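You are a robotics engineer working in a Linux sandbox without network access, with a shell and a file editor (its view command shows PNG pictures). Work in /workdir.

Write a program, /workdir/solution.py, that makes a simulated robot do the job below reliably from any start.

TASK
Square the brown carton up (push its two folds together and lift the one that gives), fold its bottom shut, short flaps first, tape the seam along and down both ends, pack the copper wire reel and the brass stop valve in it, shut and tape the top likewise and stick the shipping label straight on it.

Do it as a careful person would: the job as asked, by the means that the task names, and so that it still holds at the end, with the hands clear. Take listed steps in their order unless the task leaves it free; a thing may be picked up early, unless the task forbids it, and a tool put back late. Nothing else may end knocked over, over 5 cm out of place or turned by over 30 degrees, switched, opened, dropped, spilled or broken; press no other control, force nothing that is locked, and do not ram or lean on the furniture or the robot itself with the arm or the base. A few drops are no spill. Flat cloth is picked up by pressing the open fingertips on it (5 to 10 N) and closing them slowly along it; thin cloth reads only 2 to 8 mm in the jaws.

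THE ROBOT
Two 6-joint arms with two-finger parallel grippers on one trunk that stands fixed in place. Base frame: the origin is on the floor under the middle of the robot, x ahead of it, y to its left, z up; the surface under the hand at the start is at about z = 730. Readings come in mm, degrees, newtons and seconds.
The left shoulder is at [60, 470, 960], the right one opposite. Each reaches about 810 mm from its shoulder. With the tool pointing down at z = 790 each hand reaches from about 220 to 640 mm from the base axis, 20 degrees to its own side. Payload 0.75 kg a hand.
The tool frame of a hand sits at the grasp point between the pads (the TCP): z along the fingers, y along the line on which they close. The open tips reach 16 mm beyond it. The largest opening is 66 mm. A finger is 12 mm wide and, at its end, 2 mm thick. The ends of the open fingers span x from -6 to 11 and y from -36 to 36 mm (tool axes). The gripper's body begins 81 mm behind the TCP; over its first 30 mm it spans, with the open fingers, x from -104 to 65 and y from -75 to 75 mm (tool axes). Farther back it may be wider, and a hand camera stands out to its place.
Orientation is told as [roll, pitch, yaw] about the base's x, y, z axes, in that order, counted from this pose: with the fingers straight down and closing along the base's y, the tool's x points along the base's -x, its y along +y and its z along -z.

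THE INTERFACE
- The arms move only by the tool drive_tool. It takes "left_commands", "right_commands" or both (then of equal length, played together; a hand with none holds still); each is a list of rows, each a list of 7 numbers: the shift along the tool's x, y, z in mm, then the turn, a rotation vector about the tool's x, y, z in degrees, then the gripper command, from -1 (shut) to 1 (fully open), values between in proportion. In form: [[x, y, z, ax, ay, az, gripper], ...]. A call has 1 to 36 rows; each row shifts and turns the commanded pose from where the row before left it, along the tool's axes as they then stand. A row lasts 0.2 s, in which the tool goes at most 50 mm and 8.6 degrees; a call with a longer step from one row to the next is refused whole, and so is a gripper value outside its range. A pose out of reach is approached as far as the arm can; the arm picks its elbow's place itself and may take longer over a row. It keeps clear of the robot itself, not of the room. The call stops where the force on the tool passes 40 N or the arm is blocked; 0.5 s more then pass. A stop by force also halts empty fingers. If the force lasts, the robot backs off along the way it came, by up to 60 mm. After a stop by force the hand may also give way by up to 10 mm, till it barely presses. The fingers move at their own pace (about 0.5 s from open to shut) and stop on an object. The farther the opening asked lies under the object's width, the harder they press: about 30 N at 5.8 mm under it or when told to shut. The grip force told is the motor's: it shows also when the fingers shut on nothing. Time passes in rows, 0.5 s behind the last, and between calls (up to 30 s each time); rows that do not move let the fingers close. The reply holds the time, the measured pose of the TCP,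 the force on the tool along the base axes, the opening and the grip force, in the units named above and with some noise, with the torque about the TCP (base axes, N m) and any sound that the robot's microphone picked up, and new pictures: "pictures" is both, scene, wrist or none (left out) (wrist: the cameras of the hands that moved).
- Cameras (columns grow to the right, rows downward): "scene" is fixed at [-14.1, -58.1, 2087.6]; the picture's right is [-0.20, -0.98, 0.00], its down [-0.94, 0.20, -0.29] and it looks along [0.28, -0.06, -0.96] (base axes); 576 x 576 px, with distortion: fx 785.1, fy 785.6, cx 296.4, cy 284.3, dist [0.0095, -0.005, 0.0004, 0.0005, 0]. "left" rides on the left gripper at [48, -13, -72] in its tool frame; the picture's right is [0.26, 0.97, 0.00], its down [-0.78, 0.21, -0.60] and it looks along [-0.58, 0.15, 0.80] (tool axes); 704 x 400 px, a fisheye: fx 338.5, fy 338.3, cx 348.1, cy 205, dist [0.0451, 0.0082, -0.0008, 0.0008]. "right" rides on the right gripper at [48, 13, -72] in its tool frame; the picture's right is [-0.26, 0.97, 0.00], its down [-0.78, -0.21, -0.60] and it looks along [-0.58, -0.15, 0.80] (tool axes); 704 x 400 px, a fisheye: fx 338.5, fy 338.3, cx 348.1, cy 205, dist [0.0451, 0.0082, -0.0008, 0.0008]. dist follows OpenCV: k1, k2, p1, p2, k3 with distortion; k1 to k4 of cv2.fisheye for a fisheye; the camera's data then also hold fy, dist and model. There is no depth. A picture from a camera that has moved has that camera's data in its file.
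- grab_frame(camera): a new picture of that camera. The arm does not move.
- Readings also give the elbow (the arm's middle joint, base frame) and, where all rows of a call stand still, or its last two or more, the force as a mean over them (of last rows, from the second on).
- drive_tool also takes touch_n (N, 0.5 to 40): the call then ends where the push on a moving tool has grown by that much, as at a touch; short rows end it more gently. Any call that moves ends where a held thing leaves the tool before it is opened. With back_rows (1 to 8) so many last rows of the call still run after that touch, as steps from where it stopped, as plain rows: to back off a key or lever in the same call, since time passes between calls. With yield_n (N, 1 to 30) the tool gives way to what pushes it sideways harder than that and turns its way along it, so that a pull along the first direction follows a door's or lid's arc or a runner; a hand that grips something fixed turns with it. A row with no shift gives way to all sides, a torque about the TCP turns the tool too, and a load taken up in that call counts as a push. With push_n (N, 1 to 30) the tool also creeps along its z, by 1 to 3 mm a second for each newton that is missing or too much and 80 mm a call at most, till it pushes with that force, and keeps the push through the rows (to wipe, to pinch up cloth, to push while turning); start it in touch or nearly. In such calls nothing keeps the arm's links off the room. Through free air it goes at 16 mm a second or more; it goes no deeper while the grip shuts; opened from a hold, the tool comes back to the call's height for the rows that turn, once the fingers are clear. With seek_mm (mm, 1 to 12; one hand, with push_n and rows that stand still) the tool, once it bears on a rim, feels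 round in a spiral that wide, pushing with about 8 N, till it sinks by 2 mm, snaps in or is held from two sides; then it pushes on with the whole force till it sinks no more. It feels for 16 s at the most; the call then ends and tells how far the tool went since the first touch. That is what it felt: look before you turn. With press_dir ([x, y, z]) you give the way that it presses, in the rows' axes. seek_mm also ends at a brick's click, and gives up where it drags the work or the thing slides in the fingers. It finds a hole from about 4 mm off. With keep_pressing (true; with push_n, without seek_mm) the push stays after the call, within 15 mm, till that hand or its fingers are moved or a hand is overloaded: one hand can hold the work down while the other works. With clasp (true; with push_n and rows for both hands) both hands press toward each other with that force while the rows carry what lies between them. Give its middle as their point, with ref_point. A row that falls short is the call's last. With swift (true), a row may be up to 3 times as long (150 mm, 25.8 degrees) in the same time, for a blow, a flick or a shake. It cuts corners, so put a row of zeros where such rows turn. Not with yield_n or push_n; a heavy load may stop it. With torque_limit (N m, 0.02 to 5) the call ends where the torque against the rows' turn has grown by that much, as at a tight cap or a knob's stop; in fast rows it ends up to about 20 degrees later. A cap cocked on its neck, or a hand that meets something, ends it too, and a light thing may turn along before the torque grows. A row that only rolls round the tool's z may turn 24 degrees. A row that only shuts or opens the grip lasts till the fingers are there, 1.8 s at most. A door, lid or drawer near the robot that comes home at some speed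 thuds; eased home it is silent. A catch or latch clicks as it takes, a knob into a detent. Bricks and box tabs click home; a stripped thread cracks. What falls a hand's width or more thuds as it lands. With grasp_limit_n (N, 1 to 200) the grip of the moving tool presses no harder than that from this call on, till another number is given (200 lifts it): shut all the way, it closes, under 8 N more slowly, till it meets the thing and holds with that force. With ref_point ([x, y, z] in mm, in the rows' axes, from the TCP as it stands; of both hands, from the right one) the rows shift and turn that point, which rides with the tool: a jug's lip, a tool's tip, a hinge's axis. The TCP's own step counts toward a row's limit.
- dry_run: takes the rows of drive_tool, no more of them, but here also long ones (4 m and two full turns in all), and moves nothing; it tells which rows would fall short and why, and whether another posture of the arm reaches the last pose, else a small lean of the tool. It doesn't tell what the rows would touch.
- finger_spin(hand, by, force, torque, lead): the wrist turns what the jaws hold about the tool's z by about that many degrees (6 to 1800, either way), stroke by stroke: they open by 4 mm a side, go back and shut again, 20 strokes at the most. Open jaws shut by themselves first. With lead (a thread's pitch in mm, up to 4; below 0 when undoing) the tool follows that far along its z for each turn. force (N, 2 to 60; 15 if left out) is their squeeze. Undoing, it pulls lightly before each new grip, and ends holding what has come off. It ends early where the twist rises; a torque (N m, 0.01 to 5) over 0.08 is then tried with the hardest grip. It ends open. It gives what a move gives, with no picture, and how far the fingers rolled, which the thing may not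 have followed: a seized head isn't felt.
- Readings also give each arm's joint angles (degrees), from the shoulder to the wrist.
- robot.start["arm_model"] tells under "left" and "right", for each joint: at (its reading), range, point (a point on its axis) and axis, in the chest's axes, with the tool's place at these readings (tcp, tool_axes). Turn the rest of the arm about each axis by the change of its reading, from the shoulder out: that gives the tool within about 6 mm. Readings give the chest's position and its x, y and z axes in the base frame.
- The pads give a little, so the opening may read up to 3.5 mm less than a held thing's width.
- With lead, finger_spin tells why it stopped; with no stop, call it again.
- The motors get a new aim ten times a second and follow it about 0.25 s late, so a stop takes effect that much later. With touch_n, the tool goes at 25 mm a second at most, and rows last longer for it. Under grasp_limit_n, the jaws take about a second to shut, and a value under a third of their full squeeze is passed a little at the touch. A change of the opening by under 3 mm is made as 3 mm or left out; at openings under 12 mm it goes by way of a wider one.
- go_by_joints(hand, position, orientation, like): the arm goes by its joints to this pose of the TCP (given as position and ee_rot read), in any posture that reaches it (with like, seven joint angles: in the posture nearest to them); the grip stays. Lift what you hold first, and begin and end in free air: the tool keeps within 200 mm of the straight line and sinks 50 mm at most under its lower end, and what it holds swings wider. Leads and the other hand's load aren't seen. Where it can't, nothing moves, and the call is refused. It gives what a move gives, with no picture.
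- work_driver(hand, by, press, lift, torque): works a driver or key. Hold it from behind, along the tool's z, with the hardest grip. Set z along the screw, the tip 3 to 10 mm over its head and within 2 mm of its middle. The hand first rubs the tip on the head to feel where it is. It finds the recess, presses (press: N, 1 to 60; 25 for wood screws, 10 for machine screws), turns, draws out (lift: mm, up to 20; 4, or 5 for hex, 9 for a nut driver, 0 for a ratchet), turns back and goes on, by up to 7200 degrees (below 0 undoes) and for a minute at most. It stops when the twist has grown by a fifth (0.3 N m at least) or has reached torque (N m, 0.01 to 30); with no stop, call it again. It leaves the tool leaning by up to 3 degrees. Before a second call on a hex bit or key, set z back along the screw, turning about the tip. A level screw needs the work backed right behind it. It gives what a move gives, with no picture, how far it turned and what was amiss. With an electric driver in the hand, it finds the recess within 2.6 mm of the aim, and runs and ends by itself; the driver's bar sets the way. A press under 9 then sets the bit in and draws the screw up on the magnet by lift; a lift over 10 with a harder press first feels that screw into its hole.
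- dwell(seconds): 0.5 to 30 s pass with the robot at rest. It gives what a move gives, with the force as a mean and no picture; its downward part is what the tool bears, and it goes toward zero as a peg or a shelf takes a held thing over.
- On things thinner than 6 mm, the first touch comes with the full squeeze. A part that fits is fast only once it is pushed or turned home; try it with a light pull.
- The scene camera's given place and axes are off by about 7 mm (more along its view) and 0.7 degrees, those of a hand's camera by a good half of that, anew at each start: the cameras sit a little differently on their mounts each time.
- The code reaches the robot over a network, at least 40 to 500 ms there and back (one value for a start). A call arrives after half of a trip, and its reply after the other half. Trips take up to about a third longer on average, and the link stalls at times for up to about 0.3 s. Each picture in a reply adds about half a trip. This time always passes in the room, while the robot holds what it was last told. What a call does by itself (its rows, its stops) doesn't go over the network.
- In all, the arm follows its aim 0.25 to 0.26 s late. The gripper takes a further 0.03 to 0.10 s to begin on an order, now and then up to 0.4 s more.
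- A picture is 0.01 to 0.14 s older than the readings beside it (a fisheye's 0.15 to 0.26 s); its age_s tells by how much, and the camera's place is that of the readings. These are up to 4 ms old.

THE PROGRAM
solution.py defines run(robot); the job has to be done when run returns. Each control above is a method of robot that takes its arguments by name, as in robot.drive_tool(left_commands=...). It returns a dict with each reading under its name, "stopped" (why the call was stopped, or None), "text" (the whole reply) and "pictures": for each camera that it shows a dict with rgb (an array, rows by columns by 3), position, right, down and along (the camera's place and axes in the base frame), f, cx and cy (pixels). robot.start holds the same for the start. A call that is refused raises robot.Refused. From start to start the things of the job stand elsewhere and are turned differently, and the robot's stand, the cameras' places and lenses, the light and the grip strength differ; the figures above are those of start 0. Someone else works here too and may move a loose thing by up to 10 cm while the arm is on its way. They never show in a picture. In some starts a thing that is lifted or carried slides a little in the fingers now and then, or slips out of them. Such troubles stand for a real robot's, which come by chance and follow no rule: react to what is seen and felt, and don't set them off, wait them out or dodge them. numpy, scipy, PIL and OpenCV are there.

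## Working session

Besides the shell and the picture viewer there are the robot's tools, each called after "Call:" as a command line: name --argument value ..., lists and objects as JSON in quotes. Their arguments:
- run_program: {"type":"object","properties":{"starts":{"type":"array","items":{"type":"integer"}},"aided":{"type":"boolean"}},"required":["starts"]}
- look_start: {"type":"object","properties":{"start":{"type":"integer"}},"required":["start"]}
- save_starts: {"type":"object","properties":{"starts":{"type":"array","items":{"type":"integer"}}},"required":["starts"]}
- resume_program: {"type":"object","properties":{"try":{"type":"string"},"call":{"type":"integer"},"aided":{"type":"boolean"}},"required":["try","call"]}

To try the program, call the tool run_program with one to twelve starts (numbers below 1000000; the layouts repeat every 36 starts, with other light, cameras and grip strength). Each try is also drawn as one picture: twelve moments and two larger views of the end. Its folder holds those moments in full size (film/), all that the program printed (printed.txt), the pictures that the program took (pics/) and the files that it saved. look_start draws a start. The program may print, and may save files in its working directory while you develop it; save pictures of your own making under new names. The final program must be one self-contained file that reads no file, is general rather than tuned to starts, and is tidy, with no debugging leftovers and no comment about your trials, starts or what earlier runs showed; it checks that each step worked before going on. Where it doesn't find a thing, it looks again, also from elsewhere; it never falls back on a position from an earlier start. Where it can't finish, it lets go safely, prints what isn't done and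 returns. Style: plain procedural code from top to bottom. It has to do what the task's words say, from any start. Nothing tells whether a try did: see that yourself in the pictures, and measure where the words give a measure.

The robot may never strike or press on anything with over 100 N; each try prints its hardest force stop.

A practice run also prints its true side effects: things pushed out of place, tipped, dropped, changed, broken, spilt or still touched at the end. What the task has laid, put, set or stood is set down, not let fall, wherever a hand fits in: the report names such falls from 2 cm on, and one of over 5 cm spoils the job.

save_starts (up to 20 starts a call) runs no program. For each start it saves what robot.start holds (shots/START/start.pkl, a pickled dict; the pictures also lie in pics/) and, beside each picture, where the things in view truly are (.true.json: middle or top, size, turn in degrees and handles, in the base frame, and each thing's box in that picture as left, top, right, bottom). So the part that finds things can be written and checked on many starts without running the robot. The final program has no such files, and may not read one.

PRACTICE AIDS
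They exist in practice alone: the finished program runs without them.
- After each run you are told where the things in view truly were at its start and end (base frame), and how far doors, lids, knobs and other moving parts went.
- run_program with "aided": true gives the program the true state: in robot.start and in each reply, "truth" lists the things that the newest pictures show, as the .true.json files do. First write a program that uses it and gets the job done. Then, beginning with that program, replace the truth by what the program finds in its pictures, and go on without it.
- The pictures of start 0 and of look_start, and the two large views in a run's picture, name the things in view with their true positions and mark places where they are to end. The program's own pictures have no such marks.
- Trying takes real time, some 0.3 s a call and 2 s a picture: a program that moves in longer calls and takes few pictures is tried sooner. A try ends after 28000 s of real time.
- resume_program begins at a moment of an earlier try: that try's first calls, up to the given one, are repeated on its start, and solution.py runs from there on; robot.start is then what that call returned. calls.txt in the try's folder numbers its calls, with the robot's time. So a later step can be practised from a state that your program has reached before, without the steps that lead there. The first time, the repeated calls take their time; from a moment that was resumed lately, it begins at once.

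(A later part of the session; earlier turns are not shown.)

```bash
cd /workdir && cat src/f_job.py; cat src/e_look.py; cat src/dev.py
```

```text
# ---------------------------------------------------------------- the job

def survey():
    ROOM["unknown"] = [solid((600, 0, TABLE + 60), (900, 3000, 120))]
    views = look_around()
    if not calibrate(views):
        views += look_around(8)
        if not calibrate(views):
            raise Trouble("the pictures do not tell where the hands truly are")
    for hand in HANDS:
        anchor(hand)
    learn_colours(views)
    for name in SHAPES:
        find(name, views)
    gun = THINGS["gun"]
    ROOM["unknown"] = [solid(own(gun, [0, -400, 30]), (900, 600, 60), rot(Z, gun[3]))]


def slide(flat, goal):
    """Slides the flat carton to the goal; where the left hand cannot reach it, the right one brings it half way."""
    def room_for(option):
        for hand, way in drag_way(flat, *option).items():
            yield from margins(hand, way, 0, obstacles("table", "flat carton"))

    options = [(goal, {LEFT: (x, y), RIGHT: (x + 270, y)}) for y in (0, -35, -90) for x in (-50, -90)]
    halfway = flat + np.r_[own(goal, 75 * X) - own(flat, 75 * X), 0] / 2
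    ways = drag_way(flat, *choose(options + [(halfway, {RIGHT: (75, 0)})], room_for, "to slide the carton", 6))
    for hand in ways:
        set_jaws(hand, 0, 0)
    if LEFT not in ways:
        travel(left=ASIDE)
    approach(**ways)
    go(**{hand: way[1:-1] for hand, way in ways.items()}, step=8)
    go(**{hand: way[-1] for hand, way in ways.items()})
    note("flat carton", goal)


def feel_table(flat):
    """Rests the fingers on the table beside the folds, and corrects each arm's height by that."""
    go(*beside_folds(flat, 14, 20), step=15)
    go(*[(*pose[:2], -4 * Z) for pose in beside_folds(flat, -3, 20)], step=4, still=2)
    errors = STATE["errors"].copy()
    misses = [TABLE - actual(hand, [8, 0, 16])[2] for hand in HANDS]
    if np.abs(misses).max() > 9:
        raise Trouble("the fingers did not come down on the table")
    errors[[8, 26, 38]] += [*misses, np.mean(misses)]
    adopt(errors)


def span():
    return norm(actual(LEFT, FOLD_EDGE) - actual(RIGHT, FOLD_EDGE))


def make_room():
    for name in ("reel", "valve"):
        if THINGS[name][1] < NEAREST_Y:
            pass_on(name)
    stand, goal = standing_place(work_place(UPSIDE_DOWN)), None
    STATE["stand"] = stand
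    for _ in range(5):
        flat = find("flat carton", look_at(own(THINGS["flat carton"], 75 * X)))
        if min(squaring_margins(flat, stand, obstacles("table", "flat carton"))) > 10:
            return
        goal = squaring_place(flat, stand) if goal is None else goal
        if norm((goal - flat) * [1, 1, 0, 3]) < 8:
            return
        slide(flat, goal)
    raise Trouble("the carton would not slide to where there is room")


def square_up():
    flat, stand = THINGS["flat carton"], STATE["stand"]
    way = opening_way(flat, stand)
    for hand in HANDS:
        set_jaws(hand, 40, 0)
    approach(*unzip([beside_folds(flat, 70, 20)] + way))
    feel_table(flat)
    go(*beside_folds(flat, 0, -6), step=2)
    go(*way[0], still=2, lead=False)
    if span() < 360:
        raise Trouble("a hand has slipped over its fold")
    go(*unzip(way[1:4]), step=4, still=2, lead=False)
    if span() > 362:
        raise Trouble("the carton did not open")
    del ROOM["flat carton"]
    go(*unzip(way[4:]), step=10, turn=4, still=2)
    turning, lowering, leaving = standing_way(stand)
    go(*unzip(turning), step=12)
    call("dwell", seconds=8)
    if abs(span() - 160) > 15:
        raise Trouble("the carton has slipped from between the hands")
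    go(*unzip(lowering), step=8, still=1)
    go(*unzip(leaving), step=8)
    note_carton(place=stand, waist=UPSIDE_DOWN, shear=10, flaps=np.zeros(4), lying=False)
    look_at_carton()


def fold_end_flaps():
    for side in (1, 0):
        for tries_left in (3, 2, 1, 0):
            if CARTON["flaps"][side] > 82:
                break
            if not tries_left:
                raise Trouble("a short flap does not stay down")
            hinge, inward = side_of(CARTON["place"], CARTON["waist"], side, CARTON["shear"])
            way = choose([short_flap_way(hinge, inward, turn) for turn in (1 - 2 * (side == 0), 1 - 2 * side)],
                         lambda way: margins(RIGHT, way, 66, obstacles("table", "carton")), "to fold a short flap", 10)
            travel(ASIDE, entry(RIGHT, way))
            go(right=way[1:-2], step=6, turn=4, still=1)
            set_jaws(RIGHT, 30)
            call("dwell", seconds=3.5)
            set_jaws(RIGHT, 66)
            go(right=way[-2:], step=12)
            CARTON["flaps"][side] = 87
            look_at_carton()


def carry(way):
    coming, lifting, carrying, leaving = way
    set_jaws(LEFT, 0, 0)
    set_jaws(RIGHT, 50, 0)
    approach(*unzip(sum(way, [])))
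    go(*unzip(coming[1:]), step=10)
    go(*unzip(lifting), step=4)
    go(*unzip(carrying), step=15, turn=6)
    go(*unzip(leaving), step=5)


def shift_carton():
    """Brings the carton to where there is room to work on it, unless it is there."""
    waist = CARTON["waist"]
    for _ in range(3):
        if min(work_margins(CARTON["place"], waist)) > 14:
            return
        work = work_place(waist)
        if norm((CARTON["place"] - work) * [1, 1, 0, 3]) < 12:
            return
        carry(shifting_way(CARTON["place"], work, waist))
        note_carton(place=work)
        look_at_carton()
    raise Trouble("the carton does not stay where there is room")


def fold_side_flaps():
    ways = unzip(long_flaps_way(CARTON["place"], CARTON["waist"], CARTON["shear"], CARTON["flaps"][2:]))
    for hand in HANDS:
        set_jaws(hand, 0, 0)
    approach(*ways)
    go(*[way[1:-3] for way in ways], step=6, still=5)
    go(*[way[-3:] for way in ways], step=10)
    CARTON["flaps"][2:] = 50
    look_at_carton()
    if CARTON["flaps"][2:].min() < 35:
        raise Trouble("a long flap does not stay folded")


def fold_flaps():
    fold_end_flaps()
    shift_carton()
    fold_side_flaps()


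def hover_over(name, hand, way_for):
    """Brings a hand to the start of its way to a thing, till its camera finds the thing where the way leads."""
    for _ in range(4):
        before = THINGS[name]
        approach(**{hand: way_for(before)})
        if norm(find(name, photograph(hand))[:2] - before[:2]) < 6:
            way = way_for(THINGS[name])
            approach(**{hand: way})
            return way
    raise Trouble(f"the {name} does not stay in one place")


def take_gun():
    def way_for(gun):
        way = gun_lifting_way(gun, GUN_GRIP)
        return [moved(way[0], 90 * Z), moved(way[0], 25 * Z)] + way

    set_jaws(RIGHT, 66, 0)
    way = hover_over("gun", RIGHT, way_for)
    set_jaws(RIGHT, 43, 0)
    go(right=way[1:3], step=8, still=1)
    set_jaws(RIGHT, 0, 4)
    if not 12 < opening(RIGHT) < 28:
        raise Trouble("the gun's handle is not in the jaws")
    del ROOM["gun"]
    ARM[RIGHT].update(load=(2, 8 * Z), carried=carried_gun(GUN_GRIP))
    go(right=way[3:6], step=12, turn=4)
    ARM[RIGHT].update(load=(4.3, GUN_GRIP[0] + GUN_GRIP[1] @ [20, -8, 26]))
    go(right=way[6:], step=15, turn=4)
    STATE["grip"] = GUN_GRIP


def put_gun_back():
    way = gun_lifting_way(THINGS["gun"], STATE["grip"])[::-1]
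    approach(right=way)
    go(right=[way[1], moved(way[2], 3 * Z)], step=12, turn=4)
    ARM[RIGHT].update(load=(2, 8 * Z))
    go(right=way[3:], step=12, turn=4)
    ARM[RIGHT].update(load=(0, TIP), carried=[], point=TIP)
    set_jaws(RIGHT, 43, 4)
    go(right=moved(way[-1], 90 * Z))
    note("gun", THINGS["gun"])


def lay_strip():
    grip = STATE["grip"]
    strip, holding = strip_way(CARTON["place"], CARTON["waist"], grip), holding_way(CARTON["place"], CARTON["waist"])
    ARM[RIGHT]["point"] = grip[0] + grip[1] @ ROLLER
    set_jaws(LEFT, 0, 0)
    approach(sum(holding, []), sum(strip, []))
    go(left=holding[0][1:], step=8)
    go(right=strip[0][1:], step=10)
    STATE["sounds"] = ""
    go(right=strip[1], step=4, turn=3)
    go(left=holding[1], step=15)
    go(right=strip[2], step=6, turn=3)
    go(left=holding[2], step=12)
    go(right=strip[3], step=3.5, turn=3)
    for waypoint in strip[4]:
        if not heard("snap"):
            go(right=waypoint, step=4, turn=3)
    go(right=strip[5], step=8)
    go(left=holding[3], step=20)
    CARTON["flaps"][:] = 90
    note_carton()


def tape_seam():
    travel(left=ASIDE)
    take_gun()
    lay_strip()
    put_gun_back()
    look_at_carton()


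def turn_over():
    goal = packing_place(CARTON["place"])
    if not CARTON["lying"]:
        carry(tipping_way(CARTON["place"], goal))
        note_carton(place=shifted(goal, -6 * X), lying=True)
        look_at_carton()
    carry(righting_way(CARTON["place"], goal))
    note_carton(place=goal, waist=UPRIGHT, shear=0, flaps=np.zeros(4), lying=False)
    look_at_carton()


def spread_flaps():
    ways = unzip(spread_way(CARTON["place"]))
    for hand in HANDS:
        set_jaws(hand, 0, 0)
    approach(*ways)
    go(*[way[1:-3] for way in ways], step=6, still=10)
    go(*[way[-3:] for way in ways], step=10)
    CARTON["flaps"][2:] = -30
    look_at_carton()
    if CARTON["flaps"][2:].max() > -15:
        raise Trouble("a long flap does not stay open")


def pick(name, hand):
    """Lifts the reel or the valve by its top rim; gives the hand's lean."""
    grasp = []

    def way_for(place):
        grasp[:] = best_grasp(hand, place, LEANS[hand], obstacles("table", name))[0] or ()
        if not grasp:
            raise Trouble(f"the {hand} hand cannot get at the {name}")
        return grasp_way(place, *grasp)

    set_jaws(hand, 66, 0)
    way = hover_over(name, hand, way_for)
    go(**{hand: way[1:]}, step=8, still=1)
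    set_jaws(hand, 0, 4)
    if abs(opening(hand) - {"reel": 53, "valve": 31}[name]) > 6:
        raise Trouble(f"the {name} is not in the jaws")
    del ROOM[name]
    ARM[hand].update(carried=[shell(-36, 36, -36, 36, 10, 48)], load=(2, 30 * Z))
    go(**{hand: way[1::-1]}, step=12)
    return grasp[1]


def set_down(hand, way):
    approach(**{hand: way})
    go(**{hand: way[1:-1]}, step=15)
    go(**{hand: way[-1]}, step=4, still=2)
    ARM[hand].update(carried=[], load=(0, TIP))
    set_jaws(hand, min(opening(hand) + 16, 66), 4)
    go(**{hand: way[-2::-1]}, step=15)


def pass_on(name):
    """The left hand brings a thing to where the right one can take it."""
    travel(right=ASIDE)
    lean = pick(name, LEFT)
    foot = relay_place(name, lean)
    set_down(LEFT, grasp_way(foot, *best_grasp(LEFT, foot, [lean], obstacles("table"))[0]))
    note(name, foot)


def pack():
    for name in sorted(("reel", "valve"), key=lambda name: norm(THINGS[name][:3] - SHOULDER[RIGHT][0])):
        if best_grasp(RIGHT, THINGS[name], LEANS[RIGHT], obstacles("table", name))[1] < 10:
            pass_on(name)
        travel(left=ASIDE)
        pick(name, RIGHT)
        place, x = CARTON["place"], {"reel": 32, "valve": -32}[name]
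        set_down(RIGHT, grasp_way(own(place, [x, 0, 8]), place[3] + 180 * (x > 0), 0, (205, 20, 0)))
    look_at_carton()


def stick_label():
    set_jaws(LEFT, 66, 0)
    travel(right=ASIDE)
    way = hover_over("label", LEFT, peeling_way)
    set_jaws(LEFT, 26, 0)
    go(left=way[1:4], step=6, still=1)
    set_jaws(LEFT, 0, 4)
    go(left=way[4:], step=6)
    ARM[LEFT]["carried"] = [shell(-36, 40, -40, 0, 16, 114)]
    way = label_way(CARTON["place"])
    approach(left=way)
    go(left=way[1:7], step=4)


STEPS = [("find the things", survey), ("make room around the carton", make_room), ("square the carton up", square_up), ("fold the bottom shut", fold_flaps),
         ("tape the bottom", tape_seam), ("turn the carton over", turn_over), ("open the top wide", spread_flaps),
         ("pack the reel and the valve", pack), ("fold the top shut", fold_flaps), ("tape the top", tape_seam),
         ("stick the label on", stick_label)]


# ---------------------------------------------------------------- looking

SURVEY = [[29, -12, 131, 108, 23, 11], [24, 30, 73, 25, 72, -91], [49, 9, 107, -51, 64, -85], [25, -17, 131, -52, 46, -83],
          [-11, -8, 107, 32, 74, -26], [-43, 1, 130, 68, 97, -23], [-1, 18, 76, 39, 93, 32], [22, 34, 54, 3, 83, 34],
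          [36, 36, 52, 27, 88, 44]]
ASIDE = [0, -10, 95, 0, 85, 0]
LEAST_SCORE = {"flat carton": 0.38, "reel": 0.45, "valve": 0.42, "gun": 0.55, "label": 0.55}
CARTON = {}  # the standing carton: its place, waist, shear, the angles of its upper flaps, and whether it lies on its end


def look_around(swing=0):
    """Pictures of the whole table from all sides; swing turns the first joint, for other views than before."""
    views = []
    for k, q in enumerate(np.add(SURVEY, swing * np.eye(6)[0])):
        if min(gap(*outline(hand, q), obstacles()) for hand in HANDS) > 20:
            travel(q, q)
            views += photograph(*HANDS, *["scene"] * (k in (4, 5)))
    return views


def viewpoint(hand, target, eyes):
    """Joint angles at which a hand's camera looks at the target between the open jaws, from the first eye that it can."""
    lens, sight = np.array([48, -13 * SIDE[hand], -72]), frame([-0.44, 0.11 * SIDE[hand], 0.91], X)
    turns = [(target + eye, frame(-eye, -Z) @ rot(Z, roll) @ sight.T) for eye in eyes for roll in (0, 30, -30, 60, -60, 180)]
    pose = choose([(eye - axes @ lens, axes) for eye, axes in turns],
                  lambda pose: margins(hand, [pose], 66, obstacles()), "to look from")
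    return entry(hand, [pose])


def look_at(target, hands=HANDS, swing=0, height=230):
    """Pictures of a place by the hands, each from the side of its shoulder, and by the scene camera."""
    goals = {}
    for hand in hands:
        home = heading(azimuth(SHOULDER[hand][0] - target) - SIDE[hand] * swing)
        goals[hand] = viewpoint(hand, target, [reach * home + height * Z for reach in (170, 220, 280, 340, 420, 500)])
        set_jaws(hand, 66, 0)
    travel(**goals)
    return photograph(*hands, "scene")


def spot(name, views):
    """Searches the views for a thing, first where it was, and notes where it is."""
    searches = [(THINGS[name], (16, 16), 10), (THINGS[name], (110, 110), REGIONS[name][2])] if name in THINGS else []
    for near, span, swing in searches + [REGIONS[name]]:
        place, score = search(views, SHAPES[name], np.array(near, float), span, swing, 9 if name in ("reel", "valve") else 11)
        if score > LEAST_SCORE[name]:
            note(name, place)
            return True
    return False


def find(name, views):
    """Where a thing is, by these views or else by more."""
    if not spot(name, views) and not any(spot(name, look_around(swing)) for swing in (-8, 8)):
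        raise Trouble(f"the {name} is nowhere to be seen")
    return THINGS[name]


def plates(waist, shear, flaps, lying=False):
    """The wall, the upper flap and the lower flap of each side, in the carton's own axes."""
    sides = []
    for side, angle in enumerate(flaps):
        hinge, inward = side_of(np.zeros(4), waist, side, shear)
        length, height = (146, 93) if side < 2 else (216, 101)
        sides.append([solid(hinge - height / 2 * Z, (4, length + 8, height), frame(Z, inward))])
        for start, up, bend in ((hinge, Z, angle), (hinge - height * Z, -Z, 0 if waist == UPSIDE_DOWN else 90)):
            along = cos(bend) * up + sin(bend) * inward
            sides[-1].append(solid(start + 38 * along, (4, length, 76), frame(along, cos(bend) * inward - sin(bend) * up)))
    turn = rot(Y, -90 * lying)
    return [[(turn @ (middle - waist * Z) + (114 if lying else waist) * Z, turn @ axes, half) for middle, axes, half in side]
            for side in sides]


def note_carton(**found):
    CARTON.update(found)
    place = CARTON["place"]
    blocks = sum(plates(CARTON["waist"], CARTON["shear"], CARTON["flaps"], CARTON["lying"]), [])
    ROOM["carton"] = [(own(place, middle), rot(Z, place[3]) @ axes, half) for middle, axes, half in blocks]


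def look_at_carton():
    views = look_at(own(CARTON["place"], (CARTON["waist"] + 50) * Z))
    measure_carton(views)
    return views


# ================================================================ DEV
import pickle, glob, os, time, traceback, base64, zlib
np.set_printoptions(precision=0, suppress=True, linewidth=200)
DEV = {'log': [], 'truth': {}, 'moves': 0, 'marks': [], 'cases': [], 'stop': None, 'resume': None}
def say(*a): print(*a, file=open('say.txt', 'a'))
_call = call
def _note(r, control):
    for t in r.get('truth') or []: DEV['truth'][t['name'].replace('brown carton ', '')] = dict(t, t=r.get('time_s', STATE.get('reply', r).get('time_s')))
    DEV['log'].append(dict({k: v for k, v in r.items() if k not in ('pictures', 'arm_model')}, control=control, arm={h: dict(ARM[h]) for h in HANDS}, errors=STATE.get('errors'),
                           carton=pickle.loads(pickle.dumps(CARTON)), pics={k: {a: b for a, b in v.items() if a != 'rgb'} for k, v in (r.get('pictures') or {}).items()}))
def call(control, **arguments):
    r = _call(control, **arguments)
    DEV['moves'] += 1
    _note(r, control)
    if r.get('stopped') or r.get('heard') or 'out of reach' in r.get('text', ''): say(f"   #{DEV['moves']} t{r['time_s']}", (r.get('stopped') or '')[:120], r.get('heard') or '', 'REACH ' + r['text'][:200] if 'out of reach' in r['text'] else '')
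    return r
def T(n): return DEV['truth'][n]
def dump():
    pickle.dump({k: DEV[k] for k in ('log', 'marks', 'cases', 'truth')}, open('log.pkl', 'wb'))
def checkpoint(tag):
    s = {k: v for k, v in STATE.items() if k not in ('robot', 'reply')}
    pickle.dump(dict(STATE=s, ARM=ARM, ROOM=ROOM, THINGS=THINGS, CARTON=CARTON, truth=DEV['truth'], moves=DEV['moves'], tag=tag), open(f'cp_{tag}.pkl', 'wb'))
    say(f"== {tag} call {DEV['moves']} t{STATE['reply']['time_s']}")
def restore(robot, blob):
    d = pickle.loads(zlib.decompress(base64.b64decode(blob)))
    STATE.update(d['STATE'], robot=robot, reply=robot.start)
    for k, v in (('ARM', ARM), ('ROOM', ROOM), ('THINGS', THINGS), ('CARTON', CARTON)): v.clear(); v.update(d[k])
    DEV.update(truth=d['truth'], moves=d['moves'])
    return d['tag']
NAMES = {'flat carton': 'brown carton', 'gun': 'red tape gun', 'reel': 'copper wire reel', 'valve': 'brass stop valve', 'label': 'shipping label'}
def true_carton(tr=None, state=None):
    tr = tr or DEV['truth']; state = state or CARTON
    f, b = np.array(tr['brown carton']['centre']), np.array(tr['back wall']['centre']); O = (f + b) / 2
    end = 'bottom' if state['waist'] == UPSIDE_DOWN else 'top'
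    if state['lying']: return dict(place=np.r_[O[:2], TABLE, wrap(azimuth(f - b) - 90, 180)], shear=0, flaps=np.full(4, 90.), z=O[2])
    yaw = wrap(tr['brown carton']['yaw'], 180); flaps = np.zeros(4)
    for n in ('left', 'right', 'front', 'back'):
        t = tr.get(f'{n} {end} flap')
        if t is None: continue
        d = (t['pivot'] - O) @ rot(Z, yaw); flaps[int(d[0] < 0) if n in ('left', 'right') else 2 + int(d[1] < 0)] = t['now']
    return dict(place=np.r_[O[:2], TABLE, yaw], shear=wrap(azimuth(f - b) - yaw - 90, 180), flaps=flaps, z=O[2])
def brief(c): return f"{c['place'][[0, 1]].round(1).tolist()} yaw {c['place'][3]:.1f} sh {c['shear']:.0f} fl {np.array(c['flaps'])}" + (f" z{c['z'] - TABLE:.0f}" if 'z' in c else '')
_measure = globals().get('measure_carton')
def measure_carton(views):
    before = brief(CARTON)
    if _measure and not DEV.get('cheat'):
        try: _measure(views)
        finally:
            if DEV['truth']: say('   seen', brief(CARTON), f"sc {STATE.get('score', 0):.2f}", '\n   true', brief(true_carton()))
            else: say('   seen', brief(CARTON), f"sc {STATE.get('score', 0):.2f}")
    else:
        c = true_carton(); say('   expected', before, '\n   true    ', brief(c)); c.pop('z'); note_carton(**c)
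_spot = spot
def spot(name, views):
    ok = _spot(name, views); t = DEV['truth'].get(NAMES[name])
    say(f"   spot {name} {ok and THINGS[name][[0, 1, 3]]}", f"err {np.r_[THINGS[name][:2] - t['centre'][:2], wrap(THINGS[name][3] - t['yaw'], 180)].round(1).tolist()}" if ok and t else '', f"sc {STATE.get('score', 0):.2f}")
    return ok
_search = search
def search(*a, **k):
    r = _search(*a, **k); STATE['score'] = r[1]; return r
_roomiest = roomiest
def roomiest(*a):
    r = _roomiest(*a); STATE['margin'] = r[1]; return r
def traced(name, after=lambda r, *a: ''):
    f = globals()[name]
    def g(*a, **k):
        r = f(*a, **k); say(f"   {name} #{DEV['moves']}", after(r, *a)); return r
    globals()[name] = g
traced('work_place', lambda r, *a: f"{r[[0, 1, 3]]} m{STATE['margin']:.0f}")
traced('squaring_place', lambda r, *a: f"{r[[0, 1, 3]]} m{STATE['margin']:.0f}")
traced('standing_place', lambda r, *a: f"{r[[0, 1, 3]]} m{STATE['margin']:.0f}")
traced('packing_place', lambda r, *a: f"{r[[0, 1, 3]]} m{STATE['margin']:.0f}")
traced('relay_place', lambda r, *a: f"{r[[0, 1, 3]]} m{STATE['margin']:.0f}")
traced('span', lambda r: f"{r:.1f}")
traced('feel_table', lambda r, *a: STATE['errors'][[8, 26]].round(1).tolist())
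for _n in ('slide', 'take_gun', 'lay_strip', 'put_gun_back', 'pick', 'set_down', 'carry'): traced(_n, lambda r, *a: f"w {opening(LEFT)} {opening(RIGHT)}")
def run(robot):
    _note(robot.start, 'start')
    first = restore(robot, DEV['resume']) if DEV['resume'] else (wake(robot), 0)[1]
    try:
        for k, (words, step) in enumerate(STEPS):
            if k < first: continue
            checkpoint(k)
            if k == DEV['stop']: break
            step()
        else: checkpoint(len(STEPS))
    except Exception as e: say('ERR', repr(e), [(f.name, f.lineno) for f in traceback.extract_tb(e.__traceback__)][1:]); checkpoint('err')
    finally: dump()
```

```bash
cd /workdir && cat src/b_camera.py src/c_find.py; cat mk.py off.py last.sh
```

```text
# ---------------------------------------------------------------- cameras

def project(view, points):
    """The pixels at which a view shows the points."""
    x, y, z = np.moveaxis((points - view["pose"][0]) @ view["pose"][1], -1, 0)
    k = view["dist"]
    if view["model"] == "fisheye":
        r = np.hypot(x, y) + 1e-9
        t = np.minimum(np.arctan2(r, z), 1.5)
        scale = t * np.polyval([*k[3::-1], 1], t * t) / r
    else:
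        z = np.maximum(z, 1)
        r2 = np.minimum((x * x + y * y) / z**2, 1)
        scale = (1 + r2 * (k[0] + r2 * k[1])) / z
    return np.stack([view["cx"] + view["f"] * x * scale, view["cy"] + view["fy"] * y * scale], -1)


def rays(view, pixels):
    """The directions, in the camera's axes, that it sees at the pixels."""
    d = (pixels - [view["cx"], view["cy"]]) / [view["f"], view["fy"]]
    t = r = norm(d) + 1e-9
    fisheye = view["model"] == "fisheye"
    for _ in range(8):
        t = r / np.polyval([*view["dist"][3 if fisheye else 1::-1], 1], t * t)
    t = t if fisheye else np.arctan(t)
    return np.column_stack([d * (np.sin(t) / r)[:, None], np.cos(t)])


def displaced(pose, error):
    return pose[0] + error[:3], Rotation.from_rotvec(error[3:], degrees=True).as_matrix() @ pose[1]


def camera_pose(view, errors):
    """Where a view was truly taken from. The errors are those of each arm's joints, shoulder and camera mount,
    and those of the scene camera, six of each."""
    if view["camera"] == "scene":
        return displaced(view["given"], errors[36:])
    hand = view["camera"]
    offset, shoulder, mount = errors[:36].reshape(2, 3, 6)[HANDS.index(hand)]
    p, axes = forward(hand, view["joints"][hand], SHOULDER[hand])
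    mount = displaced((axes.T @ (view["given"][0] - p), axes.T @ view["given"][1]), mount)
    p, axes = forward(hand, view["joints"][hand] + offset, displaced(SHOULDER[hand], shoulder))
    return p + axes @ mount[0], axes @ mount[1]


def adopt(errors):
    STATE["errors"] = errors
    for hand, (offset, shoulder, _) in zip(HANDS, errors[:36].reshape(2, 3, 6)):
        ARM[hand].update(offset=offset, shoulder=displaced(SHOULDER[hand], shoulder))


def unhidden(view):
    """The part of a picture that neither arm covers."""
    free = np.ones(view["rgb"].shape[:2], np.uint8)
    for hand in HANDS:
        q = view["joints"][hand] + ARM[hand]["offset"]
        p, axes = forward(hand, q)
        parts = [finger[k:k + 12] for finger in fingers(view["jaws"][hand]) for k in range(0, 24, 6)]
        parts += [shell(-28, 28, *sorted([s * view["jaws"][hand] / 2, s * (view["jaws"][hand] / 2 + 22)]), -70, -48, 8)
                  for s in (1, -1)]
        parts = [part @ axes.T + p for part in parts + ARM[hand]["carried"]]
        if hand != view["camera"]:
            parts += [middle + (shell(-1, 1, -1, 1, -1, 1, 0.5) * half) @ turn.T
                      for middle, turn, half in arm_solids(hand, q)[1:]]
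        for part in parts:
            part = part[unit(part - view["pose"][0]) @ view["pose"][1][:, 2] > 0.1]
            if len(part) > 2:
                cv2.fillConvexPoly(free, cv2.convexHull(project(view, part).astype(np.int32)), 0)
    return cv2.erode(free, np.ones((13, 13)), borderValue=0)


def settle_view(view):
    view["pose"] = camera_pose(view, STATE["errors"])
    view["free"] = unhidden(view)
    return view


def photograph(*cameras):
    views = []
    for camera in cameras:
        picture = call("grab_frame", camera=camera)["pictures"][camera]
        u, _, v = np.linalg.svd(np.column_stack([picture["right"], picture["down"], picture["along"]]))
        views.append(settle_view(dict(picture, camera=camera, given=(np.array(picture["position"]), u @ v),
                                      joints={hand: read_joints(hand) for hand in HANDS},
                                      jaws={hand: opening(hand) for hand in HANDS})))
    return views


def features(view):
    sift = cv2.SIFT_create(contrastThreshold=0.012)
    grey = cv2.resize(cv2.cvtColor(view["rgb"], cv2.COLOR_RGB2GRAY), None, fx=2, fy=2, interpolation=cv2.INTER_CUBIC)
    points, marks = sift.detectAndCompute(grey, cv2.resize(view["free"], None, fx=2, fy=2))
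    best = [k for k in np.argsort([-point.response for point in points]) if 2.5 < points[k].size < 24][:1000]
    if not best:
        return np.zeros((0, 3)), np.zeros((0, 128))
    pixels = (np.array([points[k].pt for k in best]) - 0.75) / 2
    return rays(view, pixels), np.sqrt(marks[best] / marks[best].sum(1, keepdims=True))


def match(views, found, slack):
    """Follows features from view to view; gives each sighting's view, point and direction."""
    first = np.cumsum([0] + [len(directions) for directions, _ in found])
    links = [np.zeros((2, 0), int)]
    for i, j in zip(*np.triu_indices(len(views), 1)):
        base = views[j]["pose"][0] - views[i]["pose"][0]
        if norm(base) < 20 or min(len(found[i][0]), len(found[j][0])) < 2:
            continue
        a, b = (found[k][0] @ views[k]["pose"][1].T for k in (i, j))
        possible = (np.abs(unit(np.cross(base, a)) @ b.T) < slack) & ((a @ base)[:, None] > b @ base)
        unlike = np.where(possible, 1 - found[i][1] @ found[j][1].T, 1)
        partner, (least, second) = unlike.argmin(1), np.partition(unlike, 1, axis=1)[:, :2].T
        good = np.flatnonzero((least < np.minimum(0.55 * second, 0.1))
                              & (unlike.argmin(0)[partner] == np.arange(len(a))))
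        if len(good) < 12:
            continue
        pa, pb = found[i][0][good], found[j][0][partner[good]]
        agree = cv2.findEssentialMat(pa[:, :2] / pa[:, 2:], pb[:, :2] / pb[:, 2:], np.eye(3), cv2.RANSAC, 0.999, 0.005)[1]
        if agree is not None and (agree > 0).sum() >= 10:
            good = good[agree.ravel() > 0]
            links.append(np.array([first[i] + good, first[j] + partner[good]]))
    links = np.hstack(links)
    track = connected_components(coo_matrix((np.ones(links.shape[1]), links), (first[-1], first[-1])), False)[1]
    seen = np.bincount(track)[track] >= 2
    return (np.repeat(np.arange(len(views)), np.diff(first))[seen], np.unique(track[seen], return_inverse=True)[1],
            np.vstack([directions for directions, _ in found])[seen])


def total(index, values):
    sums = np.zeros((index.max() + 1, *values.shape[1:]))
    np.add.at(sums, index, values)
    return sums


def adjust(views, sightings, errors, tolerances):
    """Bundle adjustment of the errors; also gives by how many pixels each sighting misses."""
    camera, point, direction = sightings
    likely = np.r_[np.tile(np.r_[0.7, 0.4, 0.4, 2, 1.2, 1.8, np.repeat([2, 0.3, 4, 0.3], 3)], 2), np.repeat([6, 0.5], 3)]
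    cloud = None
    for tolerance in tolerances:
        (p, axes), *nudged = [[np.array(part) for part in zip(*[camera_pose(view, errors + nudge) for view in views])]
                              for nudge in 1e-3 * np.eye(43, 42, -1)]
        motion = 1e3 * np.stack([np.hstack([p2 - p, Rotation.from_matrix(axes2 @ axes.transpose(0, 2, 1)).as_rotvec()])
                                 for p2, axes2 in nudged], -1)
        ray = np.einsum("nij,nj->ni", axes[camera], direction)
        if cloud is None:
            across = np.eye(3) - ray[:, :, None] * ray[:, None]
            cloud = np.linalg.solve(total(point, across) + 1e-4 * np.eye(3),
                                    total(point, across @ p[camera, :, None]) + 1e-4 * np.c_[[600, 0, TABLE]])[..., 0]
        sight = cloud[point] - p[camera]
        miss = 340 * (unit(sight) - ray)
        weight = (1 / (tolerance**2 + norm(miss)**2))[:, None, None]
        by_point = 340 * (np.eye(3) - unit(sight)[:, :, None] * unit(sight)[:, None]) / norm(sight)[:, None, None]
        by_error = np.concatenate([-by_point, 340 * np.cross(np.eye(3), ray[:, None])], 2) @ motion[camera]
        both = np.concatenate([by_error, miss[:, :, None]], 2)
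        coupling = total(point, weight * by_point @ both)
        solved = np.linalg.solve(total(point, weight * by_point @ by_point) + 1e-5 * np.eye(3), coupling)
        normal = (weight * both).reshape(-1, 43).T @ both.reshape(-1, 43)
        normal -= coupling.reshape(-1, 43).T @ solved.reshape(-1, 43)
        step = -np.linalg.solve(normal[:42, :42] + np.diag(likely**-2), normal[:42, 42] + errors / likely**2)
        errors, cloud = errors + step, cloud - solved @ np.r_[step, 1]
    return errors, norm(miss)


def calibrate(views):
    """Finds the errors of the joints' readings and of the cameras' mounts from what the views have in common."""
    found = [features(view) for view in views]
    for slack, tolerances in ((0.15, (20, 20, 10, 5, 3, 2, 1, 1)), (0.01, (3, 2, 1, 1, 0.7, 0.7))):
        sightings = match(views, found, slack)
        if len(sightings[0]) < 100:
            return False
        errors, miss = adjust(views, sightings, STATE["errors"], tolerances)
        adopt(errors)
        for view in views:
            settle_view(view)
    agreeing = np.bincount(sightings[0][miss < 1], minlength=len(views))
    return all(sum(n > 20 for n, view in zip(agreeing, views) if view["camera"] == hand) >= 5 for hand in HANDS)


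# ---------------------------------------------------------------- finding things
# A shape is a list of marks (cue, weight, points, tangents) in the thing's own axes, and the solids that hide them.
# A place is (x, y, z, yaw).

def sample(picture, pixels):
    flat = pixels.reshape(-1, 2).astype(np.float32)
    padded = np.resize(flat, (len(flat) // 1000 + 1, 1000, 2))
    values = cv2.remap(picture, padded, None, cv2.INTER_LINEAR)
    return values.reshape(-1, *picture.shape[2:])[:len(flat)].reshape(pixels.shape[:-1] + picture.shape[2:])


def brightness(view):
    return np.log(cv2.GaussianBlur(view["rgb"].astype(np.float32), (0, 0), 0.7) + 8)


def learn_colours(views):
    """Notes the table's colour in each camera; all colours are judged against it."""
    points = grid(np.arange(300, 640, 10), np.arange(-560, 300, 10), [TABLE])
    for camera in (*HANDS, "scene"):
        colours = [sample(brightness(view), project(view, points))[sample(view["free"], project(view, points)) > 0]
                   for view in views if view["camera"] == camera]
        STATE[camera + " colour"] = np.median(np.vstack(colours), 0)


def ramp(value, start, end):
    return np.clip((value - start) / (end - start), 0, 1)


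def edge_map(view):
    """Thin edges, each as the cosine and sine of twice its direction."""
    gx, gy = (cv2.Sobel(brightness(view), cv2.CV_32F, k, 1 - k, scale=1 / 8) for k in (1, 0))
    twice = np.dstack([(gy * gy - gx * gx).mean(2), -2 * (gx * gy).mean(2)])
    power = norm(twice) + 1e-12
    angle = np.arctan2(twice[..., 1], twice[..., 0]) / 2
    here, across = np.dstack(np.indices(power.shape)[::-1]), np.dstack([-np.sin(angle), np.cos(angle)])
    crest = (power >= sample(power, here + across)) & (power > sample(power, here - across)) & (view["free"] > 0)
    return twice * (crest / (power + 0.012**2))[..., None]


def cue_map(view, cue, blur):
    """How far each pixel shows a cue, blurred over so many pixels."""
    maps = view.setdefault("maps", {})
    if not maps:
        r, g, b = np.moveaxis(brightness(view) - STATE[view["camera"] + " colour"], -1, 0)
        grey, light = ramp(b - r, 0.2, 0.35), ramp((r + g + b) / 3, 0, 0.2)
        maps.update(red=ramp(r - g, 0.15, 0.35), yellow=ramp(g - b, 0.08, 0.22), grey=grey, white=grey * light,
                    dark=grey * (1 - light), edge=edge_map(view))
    if (cue, blur) not in maps:
        smooth = cv2.GaussianBlur(maps[cue].astype(np.float32), (0, 0), blur)
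        maps[cue, blur] = np.tanh(3.5 * blur * smooth) if cue == "edge" else smooth
    return maps[cue, blur]


def hidden(points, eye, solids):
    covered = np.zeros(len(points), bool)
    for middle, axes, half in solids:
        start, way = (points - middle) @ axes, (eye - points) @ axes + 1e-9
        bounds = np.sort([(0.4 - half - start) / way, (half - 0.4 - start) / way], axis=0)
        covered |= np.maximum(bounds[0].max(1), 0) < np.minimum(bounds[1].min(1), 1)
    return covered


def agreement(views, shape, places, blur):
    """How well the views show a shape at each of the places, from 0 to 1; the blur is in mm."""
    marks, solids = shape
    middle = places.mean(0)
    turns = Rotation.from_rotvec(places[:, 3:] * Z, degrees=True).as_matrix().transpose(0, 2, 1)
    sums = np.zeros((len(marks), 2, len(places)))
    for view in views:
        eye = (view["pose"][0] - middle[:3]) @ rot(Z, middle[3])
        for k, (cue, _, points, tangents) in enumerate(marks):
            seen = ~hidden(points, eye, solids)
            if not seen.any():
                continue
            spots = points[seen] @ turns + places[:, None, :3]
            pixels = project(view, spots)
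            scale = view["f"] / norm(eye - points.mean(0))
            value = sample(cue_map(view, cue, 1.5 ** round(np.log(max(blur * scale, 1)) / np.log(1.5))), pixels)
            if tangents is not None:
                u, v = np.moveaxis(unit(project(view, spots + tangents[seen] @ turns) - pixels + 1e-9), -1, 0)
                value = value[..., 0] * (u * u - v * v) + value[..., 1] * 2 * u * v
            weight = sample(view["free"], pixels) * scale / len(points)
            sums[k] += (weight * value).sum(1), weight.sum(1)
    weights = np.array([mark[1] for mark in marks])
    return weights @ (sums[:, 0] / (sums[:, 1] + 0.15)) / weights[weights > 0].sum()


def refine(views, shape, place, step, turn):
    """Climbs from a place to the best one near it, in ever finer steps."""
    while True:
        for _ in range(4):
            places = place + grid([0, -1, 1], [0, -1, 1], [0], [0, -1, 1]) * [step, step, 0, turn]
            scores = agreement(views, shape, places, step)
            place = places[scores.argmax()]
            if scores.argmax() == 0:
                break
        if step < 0.6:
            return place, scores.max()
        step, turn = step / 2, turn / 2


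def search(views, shape, near, span, swing, step=8):
    """The best place for a shape within span (x, y) and swing of a given one, and its score."""
    turn = min(25, np.degrees(1.3 * step / max(norm(mark[2][:, :2]).max() for mark in shape[0])))
    steps = [np.arange(-(reach // k), reach // k + 1) * k for reach, k in zip([*span, swing], (step, step, turn))]
    shifts = grid(steps[0], steps[1], [0], [0])
    places = [near + shifts + [0, 0, 0, yaw] for yaw in steps[2]]
    sparse = [(cue, weight, points[::3], None if tangents is None else tangents[::3])
              for cue, weight, points, tangents in shape[0]], shape[1]
    scores = np.hstack([agreement(views, sparse, batch, step / 2) for batch in places])
    places, found = np.vstack(places), []
    for _ in range(3):
        best = places[scores.argmax()]
        found.append(refine(views, shape, best, step / 2, turn / 2 * (swing > 0)))
        scores[norm((places - best) * [1, 1, 0, step / turn]) < 2.5 * step] = -1
    return max(found, key=lambda pair: pair[1])


def patch(cue, weight, xs, ys, z):
    return cue, weight, grid(xs, ys, [z]), None


def ring(cue, weight, radius, z, middle=(0, 0)):
    angles = np.arange(0, 360, 15)
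    tangents = heading(angles + 90) if cue == "edge" else None
    return cue, weight, radius * heading(angles) + [*middle, z], tangents


def lines(weight, segments, pitch=8):
    counts = [max(1, round(norm(np.subtract(b, a)) / pitch)) for a, b in segments]
    points = [np.linspace(a, b, 2 * n + 1)[1::2] for (a, b), n in zip(segments, counts)]
    return "edge", weight, np.vstack(points), np.repeat([unit(np.subtract(b, a)) for a, b in segments], counts, 0)


def rectangle(x0, x1, y0, y1, z):
    corners = [(x0, y0, z), (x1, y0, z), (x1, y1, z), (x0, y1, z)]
    return list(zip(corners, corners[1:] + corners[:1]))


def flat_carton():
    """The flat carton: x from its left fold at -112 to its right one at 262."""
    cuts, creases = [((-112, -47, 6), (-112, 47, 6)), ((262, -51, 13), (262, 51, 13))], [((40, -47, 13), (40, 47, 13))]
    for s in (1, -1):
        for (x0, z0), (x1, z1), hinge in (((-108, 8), (38, 13), 47), ((43, 13), (258.5, 13), 51)):
            corners = [(x, s * y, z) for x, y, z in ((x0, hinge, z0), (x0, hinge + 76, z0), (x1, hinge + 76, z1),
                                                     (x1, hinge, z1))]
            cuts += zip(corners, corners[1:])
            creases.append((corners[0], corners[3]))
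    return [lines(3, cuts), lines(1, creases)], []


LABEL_MARGIN = np.r_[-35:-31:2, 33:37:2]
VALVE_ENDS = np.r_[-33:-18:4, 21:36:4]
SHAPES = {
    "flat carton": flat_carton(),
    "reel": ([ring("grey", 1, 12, 38), ring("grey", 2, 22, 38), ring("grey", -2, 35, 38), ring("edge", 3, 27, 38),
              ring("red", 1, 5, 17)], []),
    "valve": ([ring("red", 3, 14, 39), ring("red", -2, 24, 39), ring("edge", 2, 16, 39),
               patch("yellow", 3, VALVE_ENDS, [-7, 0, 7], 19), patch("yellow", -2, VALVE_ENDS, [-26, 26], 19)], []),
    "gun": ([ring("red", 2, 30, 53, (36, 8)), ring("yellow", 1, 46, 53, (36, 8)), ring("red", -1, 46, 53, (36, 8)),
             ring("edge", 2, 37.5, 53, (36, 8)), ring("edge", 1, 55, 53, (36, 8)), ring("edge", 1, 12.5, 53, (141, -51)),
             patch("red", 2, np.arange(-145, -30, 10), [-22, -13], 45), lines(1, rectangle(-152, -25, -27, -8, 44))], []),
    "label": ([patch("white", 2, LABEL_MARGIN, np.arange(-50, 55, 10), 75), lines(3, rectangle(-38, 38, -57, 57, 75)),
               patch("dark", 1, [-48, 48], np.arange(-15, 75, 8), 75), patch("dark", 1, np.arange(-40, 45, 8), [68], 75),
               patch("white", -1, np.arange(-40, 45, 8), [-66, 66], 75)], []),
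}
REGIONS = {  # where to search first: the middle, and how far from it in x, y and yaw
    "flat carton": ((430, -100, TABLE, -90), (170, 230), 50), "gun": ((480, -470, TABLE, 0), (180, 270), 50),
    "reel": ((420, 150, TABLE, 0), (220, 320), 0), "valve": ((420, 150, TABLE, 0), (220, 320), 90),
    "label": ((530, 150, TABLE, -90), (180, 240), 60),
}


def best_views(views, place, count):
    """The views that show a place best: nearest, most from above and least covered."""
    points = place[:3] + grid(*[np.arange(-60, 61, 20)] * 2, [30])
    worth = [sample(view["free"], project(view, points)).mean() * view["f"] * (view["pose"][0] - place[:3])[2]
             / norm(view["pose"][0] - place[:3])**2 for view in views]
    return [views[k] for k in np.argsort(worth)[::-1][:count] if worth[k] > 0]
"""mk.py [RUN TAG] [key=value ...] [extra.py ...] -> solution.py (dev build)"""
import sys,glob,base64,zlib,pickle
a=sys.argv[1:];s=''.join(open(f).read() for f in sorted(glob.glob('/workdir/src/[a-z]_*.py')))+open('/workdir/src/dev.py').read()
if a and a[0][:3].isdigit():
    run=glob.glob(f'/workdir/runs/{a[0]}*')[0];b=open(f'{run}/cp_{a[1]}.pkl','rb').read();a=a[2:]
    s+=f"DEV['resume'] = {base64.b64encode(zlib.compress(b))!r}\n";print('resume',run[9:],'call',pickle.loads(b)['moves'])
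for x in a: s+=f"DEV[{x.split('=')[0]!r}] = {x.split('=')[1]}\n" if '=' in x else open(x).read()
compile(s,'solution.py','exec');open('/workdir/solution.py','w').write(s)
"""offline helpers: exec this, then V=load(run)"""
import glob,json,pickle,sys,time
for f in sorted(glob.glob('/workdir/src/[a-z]_*.py')): exec(compile(open(f).read(),f,'exec'))
np.set_printoptions(precision=1,suppress=True,linewidth=200)
def reset():
    adopt(np.zeros(42))
    for h in HANDS: ARM[h].update(offset=np.zeros(6),jaws=66,point=TIP,load=(0,TIP),carried=[])
def load(run,errors=None):
    reset();D=pickle.load(open(f'/workdir/runs/{run}/log.pkl','rb'));V=[];truth={};pics={}
    if errors is not None: adopt(errors)
    for f in sorted(glob.glob(f'/workdir/runs/{run}/pics/*.json')):
        if 'true' in f: continue
        c=json.load(open(f));pics[(f.split('_')[-1][:-5],*np.round(c['position'],1),c['age_s'])]=f[:-5]+'.png'
    for i,r in enumerate(D['log']):
        if 'left_position' in r: STATE['reply']=r
        for t in r.get('truth') or []: truth[t['name'].replace('brown carton ','')]=t
        if r['control']!='grab_frame': continue
        for n,p in r['pics'].items():
            f=pics[(n,*np.round(p['position'],1),p['age_s'])]
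            u,_,v=np.linalg.svd(np.column_stack([p['right'],p['down'],p['along']]))
            for h in HANDS: ARM[h]['carried']=r['arm'][h]['carried']
            V.append(settle_view(dict(p,rgb=cv2.imread(f)[:,:,::-1].copy(),camera=n,given=(np.array(p['position']),u@v),joints={h:read_joints(h) for h in HANDS},jaws={h:opening(h) for h in HANDS},file=f,index=i,truth=dict(truth))))
    return V,truth
def sheet(tiles,cols,scale=1,out='/workdir/v/m.png'):
    tiles=[np.dstack([t]*3) if t.ndim==2 else t for t in tiles]
    h=max(t.shape[0] for t in tiles);w=max(t.shape[1] for t in tiles);W=np.zeros((h*((len(tiles)+cols-1)//cols),w*cols,3),np.uint8)
    for k,t in enumerate(tiles): W[k//cols*h:k//cols*h+t.shape[0],k%cols*w:k%cols*w+t.shape[1]]=t
    cv2.imwrite(out,cv2.resize(W[:,:,::-1],None,fx=scale,fy=scale,interpolation=cv2.INTER_AREA))
def state(run,tag):
    d=pickle.load(open(glob.glob(f'/workdir/runs/{run}*')[0]+f'/cp_{tag}.pkl','rb'));STATE.update(d['STATE'])
    for k,v in(('ARM',ARM),('ROOM',ROOM),('THINGS',THINGS),('CARTON',CARTON)): v.clear();v.update(d[k])
    return d
_roomiest=roomiest
def roomiest(*a):
    r=_roomiest(*a);STATE['margin']=r[1];return r
R=$(ls -d runs/* | tail -1); echo $R; cat $R/say.txt | cut -c1-${1:-230}
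```

```bash
cd /workdir && python3 mk.py 061 5 stop=10; ls runs | tail -8
```

```text
resume runs/061_start1 call 133
056_start1
057_start1
058_start1
059_start1
060_start1
061_start1
062_start1
063_start1
```

Call:
resume_program --try "runs/061_start1" --call 133 --aided true

```text
start 1: the program ran to its end; ended at 743 s after 143 calls; force stops 0; side effects: none; picture: runs/064_start1/film.png
truly, at the start (base frame, mm): brown carton middle [470.0, 20.0, 732.0], turned -90.0 degrees; copper wire reel middle [317.0, 237.0, 749.0], turned 128.0 degrees; brown carton inside top [425.0, 20.0, 808.0], turned -90.0 degrees; brass stop valve middle [433.0, 316.0, 750.0], turned -51.0 degrees; shipping label middle [565.0, 255.0, 805.0], turned -90.0 degrees; brown carton front bottom flap middle [381.0, 20.0, 732.0], turned to 0.0 degrees (shut 90.0, open 0.0); brown carton left bottom flap middle [385.0, 55.0, 738.0], turned to 0.0 degrees (shut 90.0, open 0.0); brown carton back bottom flap middle [381.0, -130.0, 741.0], turned to 0.0 degrees (shut 90.0, open 0.0); brown carton left wall middle [470.0, 55.0, 738.0], turned to 2.0 degrees (shut 90.0, open 0.0); brown carton back wall middle [470.0, -130.0, 741.0], turned to 178.0 degrees (shut 90.0, open 0.0); terminal block middle [407.0, 433.0, 748.0], turned -90.0 degrees; terminal cover middle [531.0, 436.0, 751.0], turned -90.0 degrees; brown carton left top flap middle [555.0, 55.0, 738.0], turned to 0.0 degrees (shut 90.0, open 0.0); brown carton front top flap middle [559.0, 20.0, 732.0], turned to 0.0 degrees (shut 90.0, open 0.0); shaft cap middle [469.0, 475.0, 746.0], turned -90.0 degrees; label feeder middle [591.0, 255.0, 767.0], turned -90.0 degrees
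truly, at the end (base frame, mm): brown carton middle [396.0, -37.0, 782.0], turned -3.0 degrees; shipping label middle [565.0, 255.0, 805.0], turned -90.0 degrees; brown carton front top flap middle [394.0, -75.0, 833.0], turned to 90.1 degrees (shut 90.0, open 0.0); brown carton back top flap middle [389.0, -152.0, 833.0], turned to 90.3 degrees (shut 90.0, open 0.0); brown carton left top flap middle [318.0, -110.0, 829.0], turned to 90.1 degrees (shut 90.0, open 0.0); brown carton back wall middle [387.0, -190.0, 782.0], turned to 90.0 degrees (shut 90.0, open 0.0); brown carton right top flap middle [465.0, -118.0, 829.0], turned to 90.3 degrees (shut 90.0, open 0.0); brown carton left wall middle [280.0, -107.0, 782.0], turned to 90.0 degrees (shut 90.0, open 0.0); brown carton right wall middle [503.0, -120.0, 782.0], turned to 90.0 degrees (shut 90.0, open 0.0); red tape gun middle [499.0, -351.0, 759.0], turned 6.0 degrees; label feeder middle [591.0, 255.0, 767.0], turned -90.0 degrees
truly, parts that move: brown carton front bottom flap turns from 90 (shut) to 0 (open) degrees: 0 at the start, 0 to 90.3 on the way, 90 at the end; brown carton left bottom flap turns from 90 (shut) to 0 (open) degrees: 0 at the start, 0 to 90.1 on the way, 89.7 at the end; brown carton back bottom flap turns from 90 (shut) to 0 (open) degrees: 0 at the start, 0 to 90.3 on the way, 90 at the end; brown carton left wall turns from 90 (shut) to 0 (open) degrees: 2 at the start, 2 to 90 on the way, 90 at the end; brown carton back wall turns from 90 (shut) to 0 (open) degrees: 178 at the start, 90 to 178 on the way, 90 at the end; brown carton left top flap turns from 90 (shut) to 0 (open) degrees: 0 at the start, 0 to 142.7 on the way, 90.1 at the end; brown carton front top flap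 turns from 90 (shut) to 0 (open) degrees: 0 at the start, -49.5 to 90.7 on the way, 90.1 at the end; brown carton right bottom flap turns from 90 (shut) to 0 (open) degrees: 90 at the start, 89.7 to 90 on the way, 89.7 at the end
```

```bash
cd /workdir && ./last.sh 200
```

```text
runs/064_start1
== 5 call 133 t348.3
   packing_place #133 [ 400. -120.    0.] m16
   carry #138 w 0.0 49.7
   expected [394.0, -120.0] yaw 0.0 sh -0 fl [90. 90. 90. 90.] 
   true     [392.0, -119.0] yaw 0.0 sh 0 fl [90. 90. 90. 90.] z114
   carry #150 w 0.0 49.7
   expected [400.0, -120.0] yaw 0.0 sh 0 fl [0. 0. 0. 0.] 
   true     [403.0, -119.0] yaw 0.0 sh 0 fl [0. 0. 1. 1.] z52
== 6 call 157 t415.9
   expected [403.0, -119.0] yaw 0.0 sh 0 fl [  0.   0. -30. -30.] 
   true     [402.0, -119.5] yaw 0.0 sh 0 fl [  0.   0. -25. -28.] z52
== 7 call 165 t434.1
   spot reel [316. 237.  16.] err [-0.5, 0.2, 67.6] sc 0.72
   pick #172 w 52.6 65.8
   relay_place #172 [315.  79.   0.] m13
   set_down #177 w 65.6 65.8
   spot reel [314.  79.  29.] err [-1.1, -2.0, -0.3] sc 0.70
   pick #184 w 65.6 52.6
   set_down #189 w 65.6 65.6
   spot valve [433. 316. -53.] err [-0.1, -0.1, -1.9] sc 0.80
   pick #196 w 30.8 65.6
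   relay_place #196 [315.  79.   0.] m13
   set_down #201 w 46.8 65.6
   spot valve [314.  78.   1.] err [-2.6, -4.1, -9.0] sc 0.84
   pick #208 w 46.8 30.7
   set_down #213 w 46.8 46.8
   expected [402.0, -119.5] yaw 0.0 sh 0 fl [  0.   0. -25. -28.] 
   true     [402.0, -119.5] yaw 0.0 sh 0 fl [  0.   0. -25. -28.] z52
== 8 call 217 t557.7
   expected [402.0, -119.5] yaw 0.0 sh 0 fl [  0.  87. -25. -28.] 
   true     [399.5, -119.5] yaw 0.0 sh 0 fl [  0.  84. -25. -28.] z52
   #230 t604.1 stopped in row 2 (right hand): the held thing left the tool; the commanded pose is now the measured one  
   expected [399.5, -119.5] yaw 0.0 sh 0 fl [ 87.  84. -25. -28.] 
   true     [394.5, -122.0] yaw -1.0 sh 1 fl [ 88.  84. -25. -28.] z52
   expected [394.5, -122.0] yaw -1.0 sh 1 fl [88. 84. 50. 50.] 
   true     [394.5, -122.0] yaw -1.0 sh 1 fl [88. 87. 49. 49.] z52
== 9 call 247 t643.4
   spot gun [ 495. -354.    5.] err [0.5, 0.8, 0.2] sc 0.68
   take_gun #255 w 66.0 21.7
   #259 t684.1  rip, snap, rip 
   #260 t691.4  rip, rip, rip, rip, rip 
   #262 t700.3  rip, rip, rip, rip 
   #264 t712.3  rip 
   #265 t714.4  snap, rip 
   #266 t720.0  snap 
   lay_strip #267 w 0.0 22.8
   put_gun_back #272 w 0.0 42.7
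   expected [394.5, -122.0] yaw -1.0 sh 1 fl [90. 90. 90. 90.] 
   true     [391.5, -113.5] yaw -3.0 sh -0 fl [90. 90. 90. 90.] z52
== 10 call 276 t742.3
```

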